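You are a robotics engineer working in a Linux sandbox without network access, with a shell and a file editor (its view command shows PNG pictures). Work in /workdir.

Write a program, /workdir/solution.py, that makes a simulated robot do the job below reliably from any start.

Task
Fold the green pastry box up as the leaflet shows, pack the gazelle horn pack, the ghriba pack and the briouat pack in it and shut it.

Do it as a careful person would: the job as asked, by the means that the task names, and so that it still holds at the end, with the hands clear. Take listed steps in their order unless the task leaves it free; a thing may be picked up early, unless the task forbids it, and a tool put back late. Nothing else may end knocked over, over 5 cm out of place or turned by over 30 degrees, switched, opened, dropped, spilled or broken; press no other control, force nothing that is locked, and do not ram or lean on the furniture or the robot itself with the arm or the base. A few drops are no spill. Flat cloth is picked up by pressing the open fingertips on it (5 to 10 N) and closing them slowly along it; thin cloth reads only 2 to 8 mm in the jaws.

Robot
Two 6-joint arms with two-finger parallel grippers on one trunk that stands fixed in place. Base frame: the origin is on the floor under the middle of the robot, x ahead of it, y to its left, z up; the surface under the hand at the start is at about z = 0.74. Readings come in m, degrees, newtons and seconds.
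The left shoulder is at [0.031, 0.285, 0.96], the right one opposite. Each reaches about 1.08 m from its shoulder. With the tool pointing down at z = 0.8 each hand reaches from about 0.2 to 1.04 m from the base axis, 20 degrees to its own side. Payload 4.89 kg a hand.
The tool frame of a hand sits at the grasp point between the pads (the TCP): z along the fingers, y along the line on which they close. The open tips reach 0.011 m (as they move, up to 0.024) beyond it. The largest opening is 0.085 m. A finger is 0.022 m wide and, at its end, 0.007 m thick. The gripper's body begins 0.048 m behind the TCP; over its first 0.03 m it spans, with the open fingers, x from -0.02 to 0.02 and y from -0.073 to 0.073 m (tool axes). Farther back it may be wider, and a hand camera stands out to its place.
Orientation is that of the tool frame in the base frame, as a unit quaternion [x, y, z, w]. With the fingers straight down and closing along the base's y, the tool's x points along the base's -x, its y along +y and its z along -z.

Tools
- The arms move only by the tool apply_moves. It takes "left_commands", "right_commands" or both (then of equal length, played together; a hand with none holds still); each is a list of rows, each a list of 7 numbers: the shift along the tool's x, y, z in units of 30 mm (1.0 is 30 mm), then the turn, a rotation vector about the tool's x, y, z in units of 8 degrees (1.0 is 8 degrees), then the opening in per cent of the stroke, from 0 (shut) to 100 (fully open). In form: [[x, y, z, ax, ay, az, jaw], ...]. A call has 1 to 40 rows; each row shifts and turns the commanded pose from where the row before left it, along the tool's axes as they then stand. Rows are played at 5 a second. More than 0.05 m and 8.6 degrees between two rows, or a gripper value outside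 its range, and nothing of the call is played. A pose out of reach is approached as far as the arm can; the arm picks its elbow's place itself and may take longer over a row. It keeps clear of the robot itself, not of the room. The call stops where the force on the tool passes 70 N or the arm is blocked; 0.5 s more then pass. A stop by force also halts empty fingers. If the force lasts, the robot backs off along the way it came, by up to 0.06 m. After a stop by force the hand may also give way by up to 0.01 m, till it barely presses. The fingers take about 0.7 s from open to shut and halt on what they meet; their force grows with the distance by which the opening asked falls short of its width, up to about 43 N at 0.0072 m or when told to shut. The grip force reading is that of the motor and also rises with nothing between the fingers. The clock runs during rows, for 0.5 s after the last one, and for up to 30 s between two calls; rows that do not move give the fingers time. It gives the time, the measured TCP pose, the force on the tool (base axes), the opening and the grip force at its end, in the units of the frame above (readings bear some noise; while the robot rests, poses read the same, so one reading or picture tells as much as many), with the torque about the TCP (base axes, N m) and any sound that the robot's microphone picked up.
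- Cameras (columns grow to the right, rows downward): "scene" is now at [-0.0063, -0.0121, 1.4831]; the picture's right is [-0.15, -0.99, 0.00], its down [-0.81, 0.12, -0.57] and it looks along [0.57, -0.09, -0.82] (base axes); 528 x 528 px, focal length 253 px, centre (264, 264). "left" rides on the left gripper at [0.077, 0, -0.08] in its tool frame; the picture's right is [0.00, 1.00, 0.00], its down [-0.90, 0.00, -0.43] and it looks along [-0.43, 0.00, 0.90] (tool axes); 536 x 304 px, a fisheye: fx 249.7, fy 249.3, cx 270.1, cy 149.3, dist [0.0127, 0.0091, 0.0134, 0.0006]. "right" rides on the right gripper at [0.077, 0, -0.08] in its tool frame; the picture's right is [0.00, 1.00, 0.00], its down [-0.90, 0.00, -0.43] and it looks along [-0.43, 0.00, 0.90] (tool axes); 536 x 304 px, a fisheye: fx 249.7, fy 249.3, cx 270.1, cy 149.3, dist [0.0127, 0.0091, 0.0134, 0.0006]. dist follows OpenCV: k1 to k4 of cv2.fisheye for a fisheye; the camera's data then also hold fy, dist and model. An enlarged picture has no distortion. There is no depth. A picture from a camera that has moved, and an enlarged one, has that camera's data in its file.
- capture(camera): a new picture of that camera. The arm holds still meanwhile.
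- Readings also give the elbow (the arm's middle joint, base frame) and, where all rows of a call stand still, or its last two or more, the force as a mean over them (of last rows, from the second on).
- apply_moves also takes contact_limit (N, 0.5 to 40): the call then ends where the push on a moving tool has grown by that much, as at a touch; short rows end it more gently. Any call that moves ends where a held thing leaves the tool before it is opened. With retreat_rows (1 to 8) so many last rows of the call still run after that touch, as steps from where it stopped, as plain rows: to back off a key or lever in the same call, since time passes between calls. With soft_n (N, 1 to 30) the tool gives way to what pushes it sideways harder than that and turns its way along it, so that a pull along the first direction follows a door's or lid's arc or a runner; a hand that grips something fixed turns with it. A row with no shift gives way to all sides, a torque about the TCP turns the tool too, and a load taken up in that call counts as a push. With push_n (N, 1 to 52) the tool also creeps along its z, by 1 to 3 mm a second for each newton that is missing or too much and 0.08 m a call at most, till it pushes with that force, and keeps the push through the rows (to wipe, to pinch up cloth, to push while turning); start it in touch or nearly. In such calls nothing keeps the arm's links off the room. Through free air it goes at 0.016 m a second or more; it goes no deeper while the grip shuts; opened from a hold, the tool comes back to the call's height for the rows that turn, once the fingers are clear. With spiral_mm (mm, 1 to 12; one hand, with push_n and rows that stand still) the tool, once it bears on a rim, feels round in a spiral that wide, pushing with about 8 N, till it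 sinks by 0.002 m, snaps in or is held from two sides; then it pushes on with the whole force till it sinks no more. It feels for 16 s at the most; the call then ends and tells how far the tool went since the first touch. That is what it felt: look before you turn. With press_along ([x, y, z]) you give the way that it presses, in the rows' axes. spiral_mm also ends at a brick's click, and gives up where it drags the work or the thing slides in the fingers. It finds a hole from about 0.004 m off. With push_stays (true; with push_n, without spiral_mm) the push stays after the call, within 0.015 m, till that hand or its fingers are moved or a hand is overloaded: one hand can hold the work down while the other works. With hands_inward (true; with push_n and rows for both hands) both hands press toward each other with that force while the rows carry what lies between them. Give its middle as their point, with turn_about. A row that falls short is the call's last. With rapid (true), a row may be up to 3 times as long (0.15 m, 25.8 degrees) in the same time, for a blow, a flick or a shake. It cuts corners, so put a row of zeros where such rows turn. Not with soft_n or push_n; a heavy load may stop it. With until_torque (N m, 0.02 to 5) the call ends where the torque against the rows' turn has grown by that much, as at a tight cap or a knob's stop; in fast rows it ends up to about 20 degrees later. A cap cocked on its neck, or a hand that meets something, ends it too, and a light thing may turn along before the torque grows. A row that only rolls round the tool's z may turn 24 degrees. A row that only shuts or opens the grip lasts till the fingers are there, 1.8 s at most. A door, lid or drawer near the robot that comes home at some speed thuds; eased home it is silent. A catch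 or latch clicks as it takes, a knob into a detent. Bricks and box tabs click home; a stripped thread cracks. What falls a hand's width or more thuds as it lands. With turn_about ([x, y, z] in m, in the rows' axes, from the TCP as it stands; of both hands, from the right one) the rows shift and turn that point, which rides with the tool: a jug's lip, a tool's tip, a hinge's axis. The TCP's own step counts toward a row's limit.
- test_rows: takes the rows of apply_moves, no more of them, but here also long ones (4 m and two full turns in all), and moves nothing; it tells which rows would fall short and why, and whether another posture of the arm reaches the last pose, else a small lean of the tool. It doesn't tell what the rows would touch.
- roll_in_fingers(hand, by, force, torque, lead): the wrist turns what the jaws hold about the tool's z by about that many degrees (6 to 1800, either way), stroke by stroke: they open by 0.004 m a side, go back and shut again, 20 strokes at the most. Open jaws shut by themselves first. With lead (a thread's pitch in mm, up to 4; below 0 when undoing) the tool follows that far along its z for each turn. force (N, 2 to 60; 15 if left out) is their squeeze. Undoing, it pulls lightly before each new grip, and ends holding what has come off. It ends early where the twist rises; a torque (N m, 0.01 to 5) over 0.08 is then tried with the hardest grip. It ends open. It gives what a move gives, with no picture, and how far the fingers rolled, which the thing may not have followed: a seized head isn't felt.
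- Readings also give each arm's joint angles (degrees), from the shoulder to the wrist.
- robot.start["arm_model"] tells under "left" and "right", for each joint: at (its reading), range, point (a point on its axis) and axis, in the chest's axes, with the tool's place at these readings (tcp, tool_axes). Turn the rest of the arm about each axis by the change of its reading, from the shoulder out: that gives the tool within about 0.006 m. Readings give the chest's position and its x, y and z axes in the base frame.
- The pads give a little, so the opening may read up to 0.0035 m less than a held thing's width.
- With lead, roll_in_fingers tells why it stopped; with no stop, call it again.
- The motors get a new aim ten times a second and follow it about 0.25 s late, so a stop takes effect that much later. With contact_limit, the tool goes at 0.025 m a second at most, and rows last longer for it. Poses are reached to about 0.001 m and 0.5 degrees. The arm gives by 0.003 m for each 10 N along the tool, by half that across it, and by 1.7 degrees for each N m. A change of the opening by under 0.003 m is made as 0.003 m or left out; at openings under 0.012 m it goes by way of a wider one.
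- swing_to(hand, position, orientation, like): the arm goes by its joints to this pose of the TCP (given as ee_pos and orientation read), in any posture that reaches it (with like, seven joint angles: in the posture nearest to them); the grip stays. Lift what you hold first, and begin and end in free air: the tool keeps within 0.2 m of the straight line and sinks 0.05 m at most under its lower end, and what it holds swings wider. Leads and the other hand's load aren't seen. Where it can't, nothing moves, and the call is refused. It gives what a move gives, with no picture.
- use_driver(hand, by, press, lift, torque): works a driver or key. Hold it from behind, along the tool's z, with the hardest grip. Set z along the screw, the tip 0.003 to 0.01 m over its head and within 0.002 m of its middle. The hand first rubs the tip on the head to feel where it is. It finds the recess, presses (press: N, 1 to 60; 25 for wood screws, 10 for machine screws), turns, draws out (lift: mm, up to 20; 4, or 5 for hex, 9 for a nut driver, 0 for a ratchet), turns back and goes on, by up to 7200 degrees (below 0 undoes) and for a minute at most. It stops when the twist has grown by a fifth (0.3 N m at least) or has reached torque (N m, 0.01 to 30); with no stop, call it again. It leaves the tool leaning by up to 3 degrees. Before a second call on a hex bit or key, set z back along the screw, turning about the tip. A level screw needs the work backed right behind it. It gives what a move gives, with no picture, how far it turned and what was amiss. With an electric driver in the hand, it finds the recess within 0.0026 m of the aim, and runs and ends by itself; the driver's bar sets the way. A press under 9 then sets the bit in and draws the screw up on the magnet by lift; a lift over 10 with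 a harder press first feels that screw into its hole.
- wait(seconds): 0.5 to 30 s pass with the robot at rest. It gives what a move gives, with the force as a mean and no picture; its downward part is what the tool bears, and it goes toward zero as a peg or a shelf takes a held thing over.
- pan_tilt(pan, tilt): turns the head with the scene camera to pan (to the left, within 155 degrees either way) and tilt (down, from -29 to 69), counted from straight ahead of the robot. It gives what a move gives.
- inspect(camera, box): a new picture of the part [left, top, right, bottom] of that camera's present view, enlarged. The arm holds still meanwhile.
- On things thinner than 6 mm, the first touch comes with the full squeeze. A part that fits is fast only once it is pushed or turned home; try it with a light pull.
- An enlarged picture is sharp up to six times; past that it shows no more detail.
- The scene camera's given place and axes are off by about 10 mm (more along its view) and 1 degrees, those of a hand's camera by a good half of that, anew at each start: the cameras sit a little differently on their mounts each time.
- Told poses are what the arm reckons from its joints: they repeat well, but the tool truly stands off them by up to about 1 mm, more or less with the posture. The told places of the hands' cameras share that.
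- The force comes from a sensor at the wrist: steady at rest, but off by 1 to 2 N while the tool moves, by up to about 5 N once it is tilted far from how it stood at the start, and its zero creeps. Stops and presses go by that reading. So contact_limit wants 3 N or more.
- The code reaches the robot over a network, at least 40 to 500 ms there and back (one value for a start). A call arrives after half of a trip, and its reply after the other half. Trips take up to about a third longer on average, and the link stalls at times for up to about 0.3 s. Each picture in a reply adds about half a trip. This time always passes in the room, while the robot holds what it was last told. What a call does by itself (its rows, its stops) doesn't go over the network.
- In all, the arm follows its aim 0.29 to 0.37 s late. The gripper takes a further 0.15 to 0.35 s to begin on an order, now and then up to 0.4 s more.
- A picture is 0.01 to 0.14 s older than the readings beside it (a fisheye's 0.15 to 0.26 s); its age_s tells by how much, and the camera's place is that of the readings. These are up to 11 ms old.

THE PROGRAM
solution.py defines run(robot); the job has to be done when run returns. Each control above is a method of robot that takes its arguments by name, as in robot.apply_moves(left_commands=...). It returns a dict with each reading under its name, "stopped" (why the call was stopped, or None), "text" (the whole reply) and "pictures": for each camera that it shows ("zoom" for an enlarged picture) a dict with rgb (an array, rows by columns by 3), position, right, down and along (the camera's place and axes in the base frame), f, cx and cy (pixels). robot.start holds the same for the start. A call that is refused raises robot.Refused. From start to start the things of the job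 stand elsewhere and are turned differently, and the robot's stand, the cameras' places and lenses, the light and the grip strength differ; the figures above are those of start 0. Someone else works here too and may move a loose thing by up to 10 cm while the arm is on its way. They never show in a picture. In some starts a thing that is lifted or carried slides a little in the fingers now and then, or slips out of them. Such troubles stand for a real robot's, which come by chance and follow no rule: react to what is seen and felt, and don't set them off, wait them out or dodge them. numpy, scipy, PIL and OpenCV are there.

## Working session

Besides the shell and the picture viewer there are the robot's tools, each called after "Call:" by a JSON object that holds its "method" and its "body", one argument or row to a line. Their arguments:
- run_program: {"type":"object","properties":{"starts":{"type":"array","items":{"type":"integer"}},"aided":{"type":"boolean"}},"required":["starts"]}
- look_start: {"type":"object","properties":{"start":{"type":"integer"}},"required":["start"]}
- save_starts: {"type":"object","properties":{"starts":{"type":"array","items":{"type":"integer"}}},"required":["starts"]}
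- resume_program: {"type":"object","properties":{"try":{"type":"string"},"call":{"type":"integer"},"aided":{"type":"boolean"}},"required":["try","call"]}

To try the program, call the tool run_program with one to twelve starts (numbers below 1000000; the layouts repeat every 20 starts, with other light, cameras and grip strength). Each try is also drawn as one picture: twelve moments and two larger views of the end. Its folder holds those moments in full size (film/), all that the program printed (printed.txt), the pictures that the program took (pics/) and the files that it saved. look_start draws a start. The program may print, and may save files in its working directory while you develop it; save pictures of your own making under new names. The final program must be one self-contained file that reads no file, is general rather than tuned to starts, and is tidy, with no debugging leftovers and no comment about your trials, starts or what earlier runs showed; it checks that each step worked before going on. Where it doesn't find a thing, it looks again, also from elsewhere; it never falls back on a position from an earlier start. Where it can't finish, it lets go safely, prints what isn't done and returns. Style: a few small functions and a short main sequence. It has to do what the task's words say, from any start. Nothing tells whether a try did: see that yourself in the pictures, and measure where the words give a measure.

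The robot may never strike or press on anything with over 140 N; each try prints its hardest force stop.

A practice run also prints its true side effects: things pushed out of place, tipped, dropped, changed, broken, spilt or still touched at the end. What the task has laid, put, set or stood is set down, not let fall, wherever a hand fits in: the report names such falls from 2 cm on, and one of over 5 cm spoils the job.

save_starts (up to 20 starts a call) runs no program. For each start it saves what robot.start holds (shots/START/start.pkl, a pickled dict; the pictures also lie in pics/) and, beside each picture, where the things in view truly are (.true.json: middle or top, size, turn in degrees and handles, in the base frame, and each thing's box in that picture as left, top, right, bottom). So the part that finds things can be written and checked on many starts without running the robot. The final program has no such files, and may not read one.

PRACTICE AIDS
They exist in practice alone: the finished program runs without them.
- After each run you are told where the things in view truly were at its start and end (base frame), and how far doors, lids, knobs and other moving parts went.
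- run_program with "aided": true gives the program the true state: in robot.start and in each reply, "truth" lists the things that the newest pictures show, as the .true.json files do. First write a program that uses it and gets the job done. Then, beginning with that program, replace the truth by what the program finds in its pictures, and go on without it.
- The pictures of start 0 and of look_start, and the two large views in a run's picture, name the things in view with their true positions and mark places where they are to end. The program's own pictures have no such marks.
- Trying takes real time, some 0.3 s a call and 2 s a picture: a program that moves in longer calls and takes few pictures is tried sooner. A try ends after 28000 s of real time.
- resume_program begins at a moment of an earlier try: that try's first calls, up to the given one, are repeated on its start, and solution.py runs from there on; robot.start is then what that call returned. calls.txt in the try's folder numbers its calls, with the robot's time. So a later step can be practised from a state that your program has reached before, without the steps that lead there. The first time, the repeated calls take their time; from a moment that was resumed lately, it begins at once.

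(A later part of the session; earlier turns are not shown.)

```bash
cd /workdir; wc -l core.py sight.py job.py harness.py; cat solution.py; cat core.py
```

```text
  220 core.py
  359 sight.py
  681 job.py
   91 harness.py
 1351 total
import sys; sys.path.insert(0,'/workdir')
import harness
run=harness.full()
import contextlib
import re

import numpy as np
from scipy.spatial.transform import Rotation

HANDS = ('left', 'right')
SIDE = {'left': 1, 'right': -1}
UP = np.array([0., 0., 1.])
TABLE = 740.
PARKED = 1000.


def rot(axis, degrees):
    axis = np.eye(3)['xyz'.index(axis)] if isinstance(axis, str) else np.asarray(axis, float)
    return Rotation.from_rotvec(axis * np.radians(degrees)).as_matrix()


def heading(degrees):
    return np.array([np.cos(np.radians(degrees)), np.sin(np.radians(degrees)), 0.])


def bearing(v):
    return np.degrees(np.arctan2(v[1], v[0]))


def wrap(degrees):
    return (degrees + 180) % 360 - 180


def unit(v):
    return v / np.maximum(np.linalg.norm(v, axis=-1, keepdims=True), 1e-9)


def attitude(camera, lean=0, toward=0):
    """Fingers down, the hand camera on the side `camera`, the wrist leant over to the side `toward`."""
    x = heading(camera)
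    return rot(heading(toward + 90), lean) @ np.column_stack([x, np.cross(-UP, x), -UP])


def finger_length(gap):
    return np.sqrt(57.15 ** 2 - (gap / 2 - 6.2) ** 2) - 32.8


class Pose:
    def __init__(self, p, R, gap):
        self.p, self.R, self.gap = np.array(p, float), R, gap

    def moved(self, shift):
        return Pose(self.p + shift, self.R, self.gap)

    def with_gap(self, gap):
        return Pose(self.p, self.R, gap)


class Frame:
    def __init__(self, x, y, yaw, z=TABLE):
        self.o, self.yaw, self.R = np.array([x, y, z], float), yaw, rot('z', yaw)

    def point(self, p):
        return self.o + self.R @ np.asarray(p, float)

    def local(self, p):
        return (p - self.o) @ self.R

    def pose(self, p, R, gap=0, at=(0, 0, 0)):
        R = self.R @ R
        return Pose(self.point(p) - R @ (np.array(at) + [0, 0, finger_length(gap)]), R, gap)


def posture(hand, pose):
    """A pose's lean (a rotation vector), its turn within the wrist's range, and its margin from the arm's limits."""
    back = -pose.R[:, 2]
    lean = unit(np.cross(UP, back)) * np.arccos(np.clip(back[2], -1, 1))
    camera = bearing(Rotation.from_rotvec(-lean).apply(pose.R[:, 0]))
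    inward = np.array([60, 420 * SIDE[hand]]) - (pose.p + 242 * back)[:2]
    reach = np.linalg.norm(inward)
    middle = bearing(inward) % 360 + SIDE[hand] * np.degrees(np.arcsin(min(138 / reach, 1)))
    turn = wrap(camera - middle)
    return lean, middle + turn, min((reach - 300) / 2, (900 - reach) / 2, 175 - abs(turn))


def ease(hand, poses):
    return min(posture(hand, pose)[2] for pose in poses)


def in_steps(at, path, step, turn):
    """The path from the pose `at`, cut up into poses at most `step` mm and `turn` degrees apart."""
    poses = []
    for goal in path:
        spin = Rotation.from_matrix(at.R.T @ goal.R).as_rotvec(degrees=True)
        n = int(max(np.linalg.norm(goal.p - at.p) / step, np.linalg.norm(spin) / turn) - 1e-6) + 1
        poses += [Pose(at.p + t * (goal.p - at.p), at.R @ Rotation.from_rotvec(t * spin, degrees=True).as_matrix(), goal.gap)
                  for t in np.arange(1, n + 1) / n]
        at = goal
    return poses


def row(at, goal):
    spin = Rotation.from_matrix(at.R.T @ goal.R).as_rotvec(degrees=True)
    return [float(v) for v in (*(at.R.T @ (goal.p - at.p) / 30), *(spin / 8), np.clip(goal.gap / .85, 0, 100))]


class Trouble(Exception):
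    """Something did not go as planned."""


class Arms:
    def __init__(self, robot):
        self.robot, self.reply, self.aim, self.clicks = robot, robot.start, {}, 0
        for hand in HANDS:
            self.aim[hand] = self.measured(hand)

    def measured(self, hand):
        r = self.reply
        return Pose(np.array(r[hand + '_ee_pos']) * 1000, Rotation.from_quat(r[hand + '_orientation']).as_matrix(),
                    min(85., r[hand + '_grip_width'] * 1000))

    def tip(self, hand, at=(0, 0, 0)):
        m = self.measured(hand)
        return m.p + m.R @ (np.array(at) + [0, 0, finger_length(m.gap)])

    def force(self, hand):
        return np.array(self.reply[hand + '_ft_force'])

    def move(self, paths, step=40, turn=8, brushing=False, **options):
        """Play these paths together; tells whether a touch ended them. When `brushing`, a lost contact doesn't."""
        poses = {hand: in_steps(self.aim[hand], path, step, turn) for hand, path in paths.items()}
        count = max(map(len, poses.values()))
        poses = {hand: p + p[-1:] * (count - len(p)) for hand, p in poses.items()}
        for first in range(0, count, 40):
            parts = {hand: p[first:first + 40] for hand, p in poses.items()}
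            rows = {hand + '_commands': list(map(row, [self.aim[hand], *p], p)) for hand, p in parts.items()}
            self.reply = self.robot.apply_moves(**rows, **options)
            self.clicks += ''.join(re.findall('heard:.*', self.reply['text'])).count('click')
            stop = self.reply['stopped'] or ''.join(re.findall('.*out of reach.*', self.reply['text']))
            for hand, p in parts.items():
                self.aim[hand] = self.measured(hand).with_gap(p[-1].gap) if stop or 'push_n' in options else p[-1]
            if brushing and 'held thing left' in stop:
                played = min(first + int(re.search(r'row (\d+)', stop)[1]), count - 1)
                return self.move({hand: p[played:] for hand, p in poses.items()}, step, turn, True, **options)
            if stop and ('contact_limit' not in options or re.search('held thing left|out of reach', stop)):
                raise Trouble(stop)
            if stop:
                return True
        return False

    def go(self, hand, *path, **options):
        return self.move({hand: path}, **options)

    def shift(self, hand, by, **options):
        return self.go(hand, self.aim[hand].moved(np.asarray(by, float)), **options)

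    def jaws(self, hand, gap):
        self.go(hand, self.aim[hand].with_gap(gap))
        return self.measured(hand).gap

    def feel(self, hand, way, newtons=3.5, step=2):
        return self.shift(hand, way, step=step, contact_limit=newtons)

    def route(self, hand, goal, height):
        """Up, over at `height` (of the TCP) while turning the way that the wrist allows, and down."""
        start = self.aim[hand]
        (l0, c0), (l1, c1) = posture(hand, start)[:2], posture(hand, goal)[:2]
        a, b = start.p.copy(), goal.p.copy()
        a[2], b[2] = max(a[2], height), max(b[2], height)
        n = int(max(np.linalg.norm(b - a) / 45, np.hypot(c1 - c0, np.degrees(np.linalg.norm(l1 - l0))) / 7.5)) + 1
        path = [Pose(a, start.R, start.gap)]
        for t in np.arange(1, n + 1) / n:
            R = Rotation.from_rotvec(l0 + t * (l1 - l0)).as_matrix() @ attitude(c0 + t * (c1 - c0))
            path.append(Pose(a + t * (b - a), R, goal.gap))
        return path + [goal]

    def travel(self, height, **goals):
        self.move({hand: self.route(hand, goal, height) for hand, goal in goals.items()}, step=46, turn=8.4)
        off = {hand: [goal] for hand, goal in goals.items() if self.settle(hand, goal) > 1}
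        if off:
            self.move(off)

    def settle(self, hand, goal=None):
        """In free air: take the measured pose as the aim; gives its distance from `goal`."""
        goal, now = goal or self.aim[hand], self.measured(hand)
        self.aim[hand] = now.with_gap(goal.gap)
        return np.linalg.norm(now.p - goal.p) + 2 * np.degrees(Rotation.from_matrix(now.R.T @ goal.R).magnitude())

    def press(self, hand, way, newtons, rows=8, **options):
        at = self.aim[hand]
        self.go(hand, *[at] * rows, push_n=newtons, press_along=list(at.R.T @ way), **options)

    def withdraw(self, hand, by):
        with contextlib.suppress(Trouble):
            self.shift(hand, by, step=20, brushing=True)
        self.settle(hand)

    def let_go(self, hand):
        self.withdraw(hand, 30 * (UP - self.aim[hand].R[:, 2]))

    def wait(self, seconds):
        self.reply = self.robot.wait(seconds=seconds)

    def park(self, *hands):
        goals = {h: Pose((440, 480 * SIDE[h], PARKED), attitude(180), self.aim[h].gap) for h in hands or HANDS}
        away = {h: goal for h, goal in goals.items() if self.settle(h, goal) > 5}
        if away:
            self.travel(PARKED, **away)

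    def holds_pack(self, hand):
        return self.aim[hand].gap < 40 and 42 < self.measured(hand).gap < 49

    def retreat(self):
        """From wherever a move was broken off: set down what is held, let go, back out and park."""
        for hand in HANDS:
            with contextlib.suppress(Trouble):
                if self.holds_pack(hand):
                    self.feel(hand, (TABLE + 6 - self.tip(hand)[2]) * UP, step=5)
            if self.tip(hand)[2] < TABLE + 220:
                with contextlib.suppress(Trouble):
                    self.jaws(hand, min(85, self.measured(hand).gap + 14))
                self.let_go(hand)
        self.park()
```

```bash
cd /workdir; cat sight.py
```

```text
from core import *
import cv2
from scipy.optimize import least_squares
from scipy.ndimage import gaussian_filter1d, minimum_filter1d

HALF_CARD = 1.5
PACK = (45, 91, 19)
TRAY = 5
PASTRIES = {'gazelle horn pack': (1.4, .19), 'ghriba pack': (.95, .1), 'briouat pack': (1., .33)}
WORKSPACE = (660, 0), (840, 1200)


def both_halves(half):
    return half + [(-x, y) for x, y in reversed(half)]


def box_panels():
    """The flat blank: for each panel its parent, a point on its crease, the way out from it, and its outline."""
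    panels = {
        'floor': (None, (0, 59), (0, -1), both_halves([(98.3, -59), (98.3, 59)])),
        'front': ('floor', (0, -59), (0, -1), both_halves([(95, -59), (95, -112), (11, -112), (8, -104), (.1, -101)])),
        'back': ('floor', (0, 59), (0, 1), both_halves([(95, 59), (95, 112)])),
        'lid': ('back', (0, 112), (0, 1), both_halves([(87, 112), (87, 226.6)])),
        'flap': ('lid', (0, 226.6), (0, 1), both_halves([(83, 226.6), (83, 254), (80.5, 263.5), (73.5, 270.5), (64, 273)]))}
    ear = [(95, 61.5), (149, 61.5), (149, 94.5), (122, 108.5), (95, 110)]
    for s in (1, -1):
        for name, parent, crease, outline in (
                ('front ear', 'front', 95, [(x, -y) for x, y in ear]),
                ('back ear', 'back', 95, ear),
                ('wing', 'lid', 87, [(87, 114), (97, 116), (106, 122), (120, 141), (131, 163), (131, 204.3), (87, 219.5)]),
                ('outer', 'floor', 98.3, [(98.3, -60.5), (151.3, -60.5), (151.3, 60.5), (98.3, 60.5)]),
                ('rim', ('outer', s), 151.3, [(151.3, -56), (158.1, -56), (158.1, 56), (151.3, 56)]),
                ('inner', ('rim', s), 158.1, [(158.1, -56), (209.3, -53), (209.3, 53), (158.1, 56)])):
            panels[name, s] = (parent, (crease * s, 0), (s, 0), [(x * s, y) for x, y in outline])
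    return panels


PANELS = box_panels()
NAMES = list(PANELS)
GOLD_FRAME = both_halves([(78.9, 118.3), (78.9, 220.3)])


class Blank:
    """The flat blank as a map of panel numbers, and points along the edges of its panels."""

    def __init__(self, spacing=5):
        self.map = np.full((1000, 1000), -1, np.int16)
        outlines = [(i, np.array(panel[3], float), False) for i, panel in enumerate(PANELS.values())]
        for i, corners, _ in outlines:
            cv2.fillPoly(self.map, [np.int32(np.round((corners + (250, 150)) * 2))], i)
        marks = []
        for i, corners, printed in outlines + [(NAMES.index('lid'), np.array(GOLD_FRAME), True)]:
            sense = np.sign(cv2.contourArea(np.float32(corners), oriented=True))
            for a, b in zip(corners, np.roll(corners, -1, 0)):
                length = np.linalg.norm(b - a)
                normal = sense * np.array([b[1] - a[1], a[0] - b[0], 0]) / length
                marks += [([*(a + t * (b - a)), 0], normal, i, printed)
                          for t in np.linspace(0, 1, int(length / spacing) + 1)[1:-1]]
        self.points, self.normals, self.panel, self.printed = map(np.array, zip(*marks))
        self.cut = self.panel_at(self.points + 3.5 * self.normals) < 0

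    def panel_at(self, points):
        x, y = np.clip(np.round((points[:, :2] + (250, 150)) * 2), 0, 999).astype(int).T
        return self.map[y, x]


BLANK = Blank()


class Box(Frame):
    """Where the box stands, and how far each crease is folded."""

    def __init__(self, values):
        self.values = {**dict.fromkeys(NAMES, 0.), **values}
        super().__init__(self['x'], self['y'], self['yaw'])

    def __getitem__(self, name):
        return self.values[name]

    def changed(self, values):
        return Box({**self.values, **dict(values)})

    def placings(self):
        """Rotation and shift of each panel, from the flat blank to the base frame."""
        placed = {None: (self.R, self.o + HALF_CARD * UP)}
        for name, (parent, crease, out, _) in PANELS.items():
            (R, t), crease = placed[parent], np.array([*crease, 0])
            fold = rot((out[1], -out[0], 0), self[name])
            placed[name] = R @ fold, t + R @ (crease - fold @ crease)
        return tuple(np.array([placed[name][i] for name in NAMES]) for i in (0, 1))

    def place(self, points, panel):
        R, t = self.placings()
        return np.einsum('nij,nj->ni', R[panel], points) + t[panel]

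    def outlines(self):
        return [np.array(p[3]) @ R[:, :2].T + t for p, R, t in zip(PANELS.values(), *self.placings())]

    def first_hit(self, eye, points, own):
        """How far along each ray from the eye another panel than its own is first met; the point is at 1."""
        first = np.full(len(points), np.inf)
        for i, (R, t) in enumerate(zip(*self.placings())):
            start, way = (eye - t) @ R, (points - eye) @ R
            far = -start[2] / np.where(abs(way[:, 2]) < 1e-6, 1e-6, way[:, 2])
            met = (far > 0) & (own != i) & (BLANK.panel_at(start + far[:, None] * way) == i)
            first[met] = np.minimum(first, far)[met]
        return first


class View:
    """A picture, with its camera's pose put right by `error` (shift and turn in the camera's axes)."""

    def __init__(self, picture, error):
        self.picture, self.rgb = picture, np.float32(picture['rgb'])
        red, green, blue = np.moveaxis(self.rgb, -1, 0)
        self.green, self.tan = (green - red) / (green + red + 30), (red - blue) / (red + blue + 30)
        self.correct(error)

    def correct(self, error):
        axes = np.column_stack([self.picture[k] for k in ('right', 'down', 'along')])
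        self.eye = np.array(self.picture['position']) * 1000 + axes @ error[:3]
        self.axes = axes @ Rotation.from_rotvec(error[3:], degrees=True).as_matrix()

    def project(self, points):
        p, seen = self.picture, (points - self.eye) @ self.axes
        across, depth = seen[..., :2], seen[..., 2:]
        if p.get('model') == 'fisheye':
            angle = np.arctan2(np.linalg.norm(across, axis=-1, keepdims=True), depth)
            flat = unit(across) * angle * np.polyval([*p['dist'][::-1], 1], angle ** 2)
        else:
            flat = across / np.maximum(depth, 1)
        return flat * (p['f'], p.get('fy', p['f'])) + (p['cx'], p['cy'])

    def sample(self, image, pixels):
        return cv2.remap(image, np.float32(pixels - .5), None, cv2.INTER_LINEAR, borderMode=cv2.BORDER_REPLICATE)

    def shows(self, pixels, margin=3):
        return np.all((pixels > margin) & (pixels < np.array(self.green.shape[::-1]) - margin), axis=-1)


class Edges:
    """The edges that a view ought to show of the box, and where it does show them, within `reach` mm.

    Against the background an edge is a fall in green; a raw cut that faces the camera is a tan line.
    """

    def __init__(self, view, box, reach):
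        R, _ = box.placings()
        face, out = R[BLANK.panel, :, 2], np.einsum('nij,nj->ni', R[BLANK.panel], BLANK.normals)
        middle = box.place(BLANK.points, BLANK.panel)
        ray, along = unit(middle - view.eye), np.cross(face, out)
        facing, cut_facing = -np.sum(ray * face, 1), -np.sum(ray * out, 1)
        side = np.sign(facing)[:, None]
        tan_cut = BLANK.cut & (cut_facing > .45) & (middle[:, 2] > TABLE + 10)
        points = BLANK.points + side * HALF_CARD * UP * ~tan_cut[:, None]
        corner, beyond = box.place(points, BLANK.panel), side * unit(np.cross(ray, along))
        ahead = 1 - 4 / np.linalg.norm(corner - view.eye, axis=1)
        hidden = np.any([box.first_hit(view.eye, corner + k * beyond, BLANK.panel) < ahead for k in (-2, 2)], 0)
        bare = np.isinf(box.first_hit(view.eye, corner + 4 * beyond, -1)) & (abs(facing) > .15)
        line, pixels = tan_cut | (BLANK.printed & (facing < -.25)), view.project(corner)
        keep = (line | bare & ~BLANK.printed) & ~hidden & view.shows(pixels)
        self.view, self.points, self.panel, self.line = view, points[keep], BLANK.panel[keep], line[keep]
        tangent = view.project((corner + along)[keep]) - pixels[keep]
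        step = view.project((corner + beyond)[keep]) - pixels[keep]
        self.normal = unit(step - unit(tangent) * np.sum(step * unit(tangent), 1, keepdims=True))
        self.scale = np.sum(step * self.normal, 1)
        self.measure(pixels[keep], tangent, reach)

    def measure(self, pixels, tangent, reach):
        offsets = np.arange(-reach - 4, reach + 4.1, .5)
        across = pixels[:, None] + offsets[:, None] * (self.normal * self.scale[:, None])[:, None]
        green, tan = (np.mean([self.view.sample(image, across + t * tangent[:, None]) for t in np.linspace(-3, 3, 5)], 0)
                      for image in (self.view.green, self.view.tan))
        strength = np.where(self.line[:, None], -100 * gaussian_filter1d(tan, 2.5, axis=1, order=2),
                            -55 * gaussian_filter1d(green, 2, axis=1, order=1))
        self.evidence = np.clip(strength[:, 8:-8].max(1), 0, 1) - .3
        peaks = np.where((strength >= np.roll(strength, 1, 1)) & (strength > np.roll(strength, -1, 1)), strength, 0)
        best = 8 + np.argmax((np.minimum(peaks, .8 + .2 * peaks) * (1 - .4 * (offsets / reach) ** 2))[:, 8:-8], 1)
        rows = np.arange(len(best))
        before, peak, after = (strength[rows, best + k] for k in (-1, 0, 1))
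        offset = offsets[best] + .25 * np.clip((after - before) / np.maximum(2 * peak - before - after, 1e-6), -2, 2)
        self.found = peaks[rows, best] > .35
        self.target = pixels + self.normal * (self.scale * offset)[:, None]

    def misses(self, box):
        off = self.view.project(box.place(self.points, self.panel)) - self.target
        return (np.sum(off * self.normal, 1) / self.scale)[self.found]


def carried_by(fold, name):
    return name is not None and (name == fold or carried_by(fold, PANELS[name][0]))


def scan(view, box, states):
    """The box in that one of these states (crease angles, by name) that the view bears out best."""
    moved = np.array([any(carried_by(fold, name) for fold in states[0]) for name in NAMES])

    def evidence(trial):
        edges = Edges(view, trial, 1)
        return edges.evidence[moved[edges.panel]].sum()
    return max((box.changed(state) for state in states), key=evidence)


def fit(view, box, folds=(), reaches=(12, 6, 3)):
    """The box's place, and the angles of these creases, that bring its edges onto those in the view."""
    names = ['x', 'y', 'yaw', *folds]
    prior = np.array([box[n] for n in names])
    for reach in reaches:
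        edges = Edges(view, box, reach)
        values = least_squares(lambda v: np.r_[edges.misses(box.changed(zip(names, v))), (v - prior) / 10],
                               [box[n] for n in names], loss='cauchy', f_scale=reach / 4, diff_step=1e-5, max_nfev=8).x
        box = box.changed(zip(names, np.r_[values[:3], np.clip(values, prior - 12, prior + 12)[3:]]))
    return box


def calibrate(views, box):
    """From views of the flat blank by all cameras: where the blank truly lies, and each camera's mounting error."""
    cameras = sorted({camera for camera, _ in views})
    spread = np.tile([8., 8., 8., .8, .8, .8], len(cameras))
    edges = [Edges(view, fit(view, box, reaches=(25, 15, 8, 4)), 5) for _, view in views]

    def unpack(v):
        errors = dict(zip(cameras, v[3:].reshape(-1, 6)))
        for camera, view in views:
            view.correct(errors[camera])
        return box.changed(zip(('x', 'y', 'yaw'), v)), errors

    def misses(v):
        placed = unpack(v)[0]
        return np.concatenate([e.misses(placed) for e in edges] + [2 * v[3:] / spread])

    values = np.r_[box['x'], box['y'], box['yaw'], 0 * spread]
    for tolerance in (5, 1, .7):
        values = least_squares(misses, values, loss='soft_l1' if tolerance > 1 else 'cauchy', f_scale=tolerance, x_scale='jac', max_nfev=60).x
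        placed, errors = unpack(values)
        edges = [Edges(view, placed, 3) for _, view in views]
    return placed, errors


def agreement(view, box):
    """The share of the box's edges that the view shows where they ought to be."""
    found = Edges(view, box, 2).found
    return found.sum() / max(len(found), 60)


class Top:
    """What a view shows of a level plane, as from straight above: rows run along x, columns along y."""

    def __init__(self, view, centre, size, step, height=0):
        self.x, self.y = (c + np.arange(-(s // (2 * step)), s // (2 * step) + 1) * step for c, s in zip(centre, size))
        x, y = np.meshgrid(self.x, self.y, indexing='ij')
        self.step, self.points = step, np.stack([x, y, np.full(x.shape, TABLE + height)], -1)
        pixels = view.project(self.points)
        self.rgb, self.green, self.tan = (view.sample(image, pixels) for image in (view.rgb, view.green, view.tan))
        self.shown = view.shows(pixels) & (self.rgb.sum(-1) > 60)
        self.green -= np.percentile(self.green[self.shown], 30) if self.shown.any() else 0
        self.plain = self.shown & (self.green < .06)
        self.tan -= np.median(self.tan[self.plain]) if self.plain.any() else 0

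    def paint(self, polygons):
        mask = np.zeros(self.shown.shape, np.uint8)
        for polygon in polygons:
            cells = (polygon[:, 1::-1] - (self.y[0], self.x[0])) / self.step
            cv2.fillPoly(mask, [np.int32(np.round(cells * 16))], 1, shift=4)
        return mask

    def clearance(self, blocked):
        return cv2.distanceTransform(np.uint8(~blocked), cv2.DIST_L2, 5) * self.step


def search(view, box):
    """The box moved and turned to where its silhouette covers most green."""
    top, frame = Top(view, *WORKSPACE, 4), Top(view, box.o, (900, 900), 4)
    green = np.float32(np.clip(top.green / .12, 0, 1) - .5) * top.shown
    best = (-np.inf, box)
    for turn in range(0, 360, 5):
        turned = box.changed({'yaw': wrap(box.yaw + turn)})
        shadow = frame.paint([view.eye + (p - view.eye) * (TABLE - view.eye[2]) / (p[:, 2:] - view.eye[2])
                              for p in turned.outlines()])
        kernel = np.float32(2 * shadow) - cv2.dilate(shadow, np.ones((11, 11), np.uint8))
        score = cv2.filter2D(green, -1, kernel, borderType=cv2.BORDER_CONSTANT)
        i, j = np.unravel_index(score.argmax(), score.shape)
        if score[i, j] > best[0]:
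            best = score[i, j], turned.changed({'x': top.x[i], 'y': top.y[j]})
    return fit(view, best[1], reaches=(20, 10, 6))


class Table:
    """The table's front edge, the foot of the leaflet that stands at its back, and where its top is bare."""

    def __init__(self, view):
        self.top = top = Top(view, *WORKSPACE, 4)
        x, y = top.points[..., 0], top.points[..., 1]
        middle = top.plain & (abs(x - 620) < 110) & (abs(y) < 500)
        light = top.rgb.sum(-1) / np.median(top.rgb.sum(-1)[middle])
        warm = cv2.blur(top.tan - np.median(top.tan[middle]), (3, 3)) > .035
        ahead = top.plain & (abs(y) < 400)
        floor_share = (warm & ahead).sum(1) / np.maximum(ahead.sum(1), 1)
        self.edge = top.x[np.argmax(np.cumsum(floor_share - .5))] + 20
        white = cv2.erode(np.uint8((light > 1.33) & ahead & (x > self.edge + 300)), np.ones((4, 4), np.uint8))
        if white.any():
            cv2.fillConvexPoly(white, cv2.convexHull(cv2.findNonZero(white)), 1)
        self.back = minimum_filter1d(np.where(white.any(0), top.x[white.argmax(0)] - 12, self.edge + 600), 13)
        self.within = (x > self.edge) & (x < self.back) & (abs(y) < 570)
        self.bare = self.within & top.plain & (light < 1.5)

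    def foot(self, y0, y1):
        """The nearest that the leaflet comes between these two lines."""
        return self.back[(self.top.y >= y0) & (self.top.y <= y1)].min()


def pack_scores(top, yaws):
    """For each place, how well a pack's gold tray fits there, and at which of these turns."""
    warm = np.float32(np.clip((top.tan - .02) / .05, 0, 1) * top.shown)
    cells = np.arange(-(66 // top.step), 66 // top.step + 1) * top.step
    x, y = np.meshgrid(cells, cells, indexing='ij')
    scores = []
    for yaw in yaws:
        c, s, _ = heading(yaw)
        beyond = np.maximum(abs(x * c + y * s) - PACK[1] / 2, abs(y * c - x * s) - PACK[0] / 2)
        within, near = (np.clip((edge - beyond) / 3 + .5, 0, 1) for edge in (1, 10))
        kernel = within / within.sum() - .7 * (near - within) / (near - within).sum()
        scores.append(cv2.filter2D(warm, -1, np.float32(kernel), borderType=cv2.BORDER_CONSTANT))
    return np.max(scores, 0), np.asarray(yaws)[np.argmax(scores, 0)]


def spot_packs(view, table):
    """Frames, with x along their length, of all on the table that looks like a pack."""
    top = Top(view, *WORKSPACE, 4, TRAY)
    scores, yaws = pack_scores(top, np.arange(0, 180, 10))
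    scores[~table.within] = 0
    packs = []
    while scores.max() > .45 and len(packs) < 6:
        at = np.unravel_index(scores.argmax(), scores.shape)
        packs.append(Frame(*top.points[at][:2], yaws[at]))
        along, across, _ = np.moveaxis(packs[-1].local(top.points), -1, 0)
        scores[(abs(along) < 70) & (abs(across) < 42)] = 0
    return packs


def fit_pack(view, near, height=0, within=30):
    """The exact frame of a pack that lies about `near`, its foot at `height`; None if there is none."""
    for step, reach, turns in ((3, within, np.arange(-90, 90, 6)), (1, 6, np.arange(-6, 7))):
        top = Top(view, near.o, [2 * reach + 170] * 2, step, height + TRAY)
        scores, yaws = pack_scores(top, near.yaw + turns)
        scores[np.linalg.norm(top.points[..., :2] - near.o[:2], axis=-1) > reach] = 0
        at = np.unravel_index(scores.argmax(), scores.shape)
        near = Frame(*top.points[at][:2], yaws[at])
    return near if scores.max() > .55 else None


def unlikeness(view, pack):
    """For each kind of pack, how far the pastries in this one are from it in lightness and in colour."""
    top = Top(view, pack.o, (200, 200), 2, 12)
    along, across, _ = np.moveaxis(pack.local(top.points), -1, 0)
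    inside = (abs(along) < 34) & (abs(across) < 15)
    light = np.median(top.rgb.sum(-1)[inside]) / np.median(top.rgb.sum(-1)[top.plain])
    looks = np.array([light, np.median(top.tan[inside])])
    return {kind: np.linalg.norm((looks - usual) / (.3, .07)) for kind, usual in PASTRIES.items()}
```

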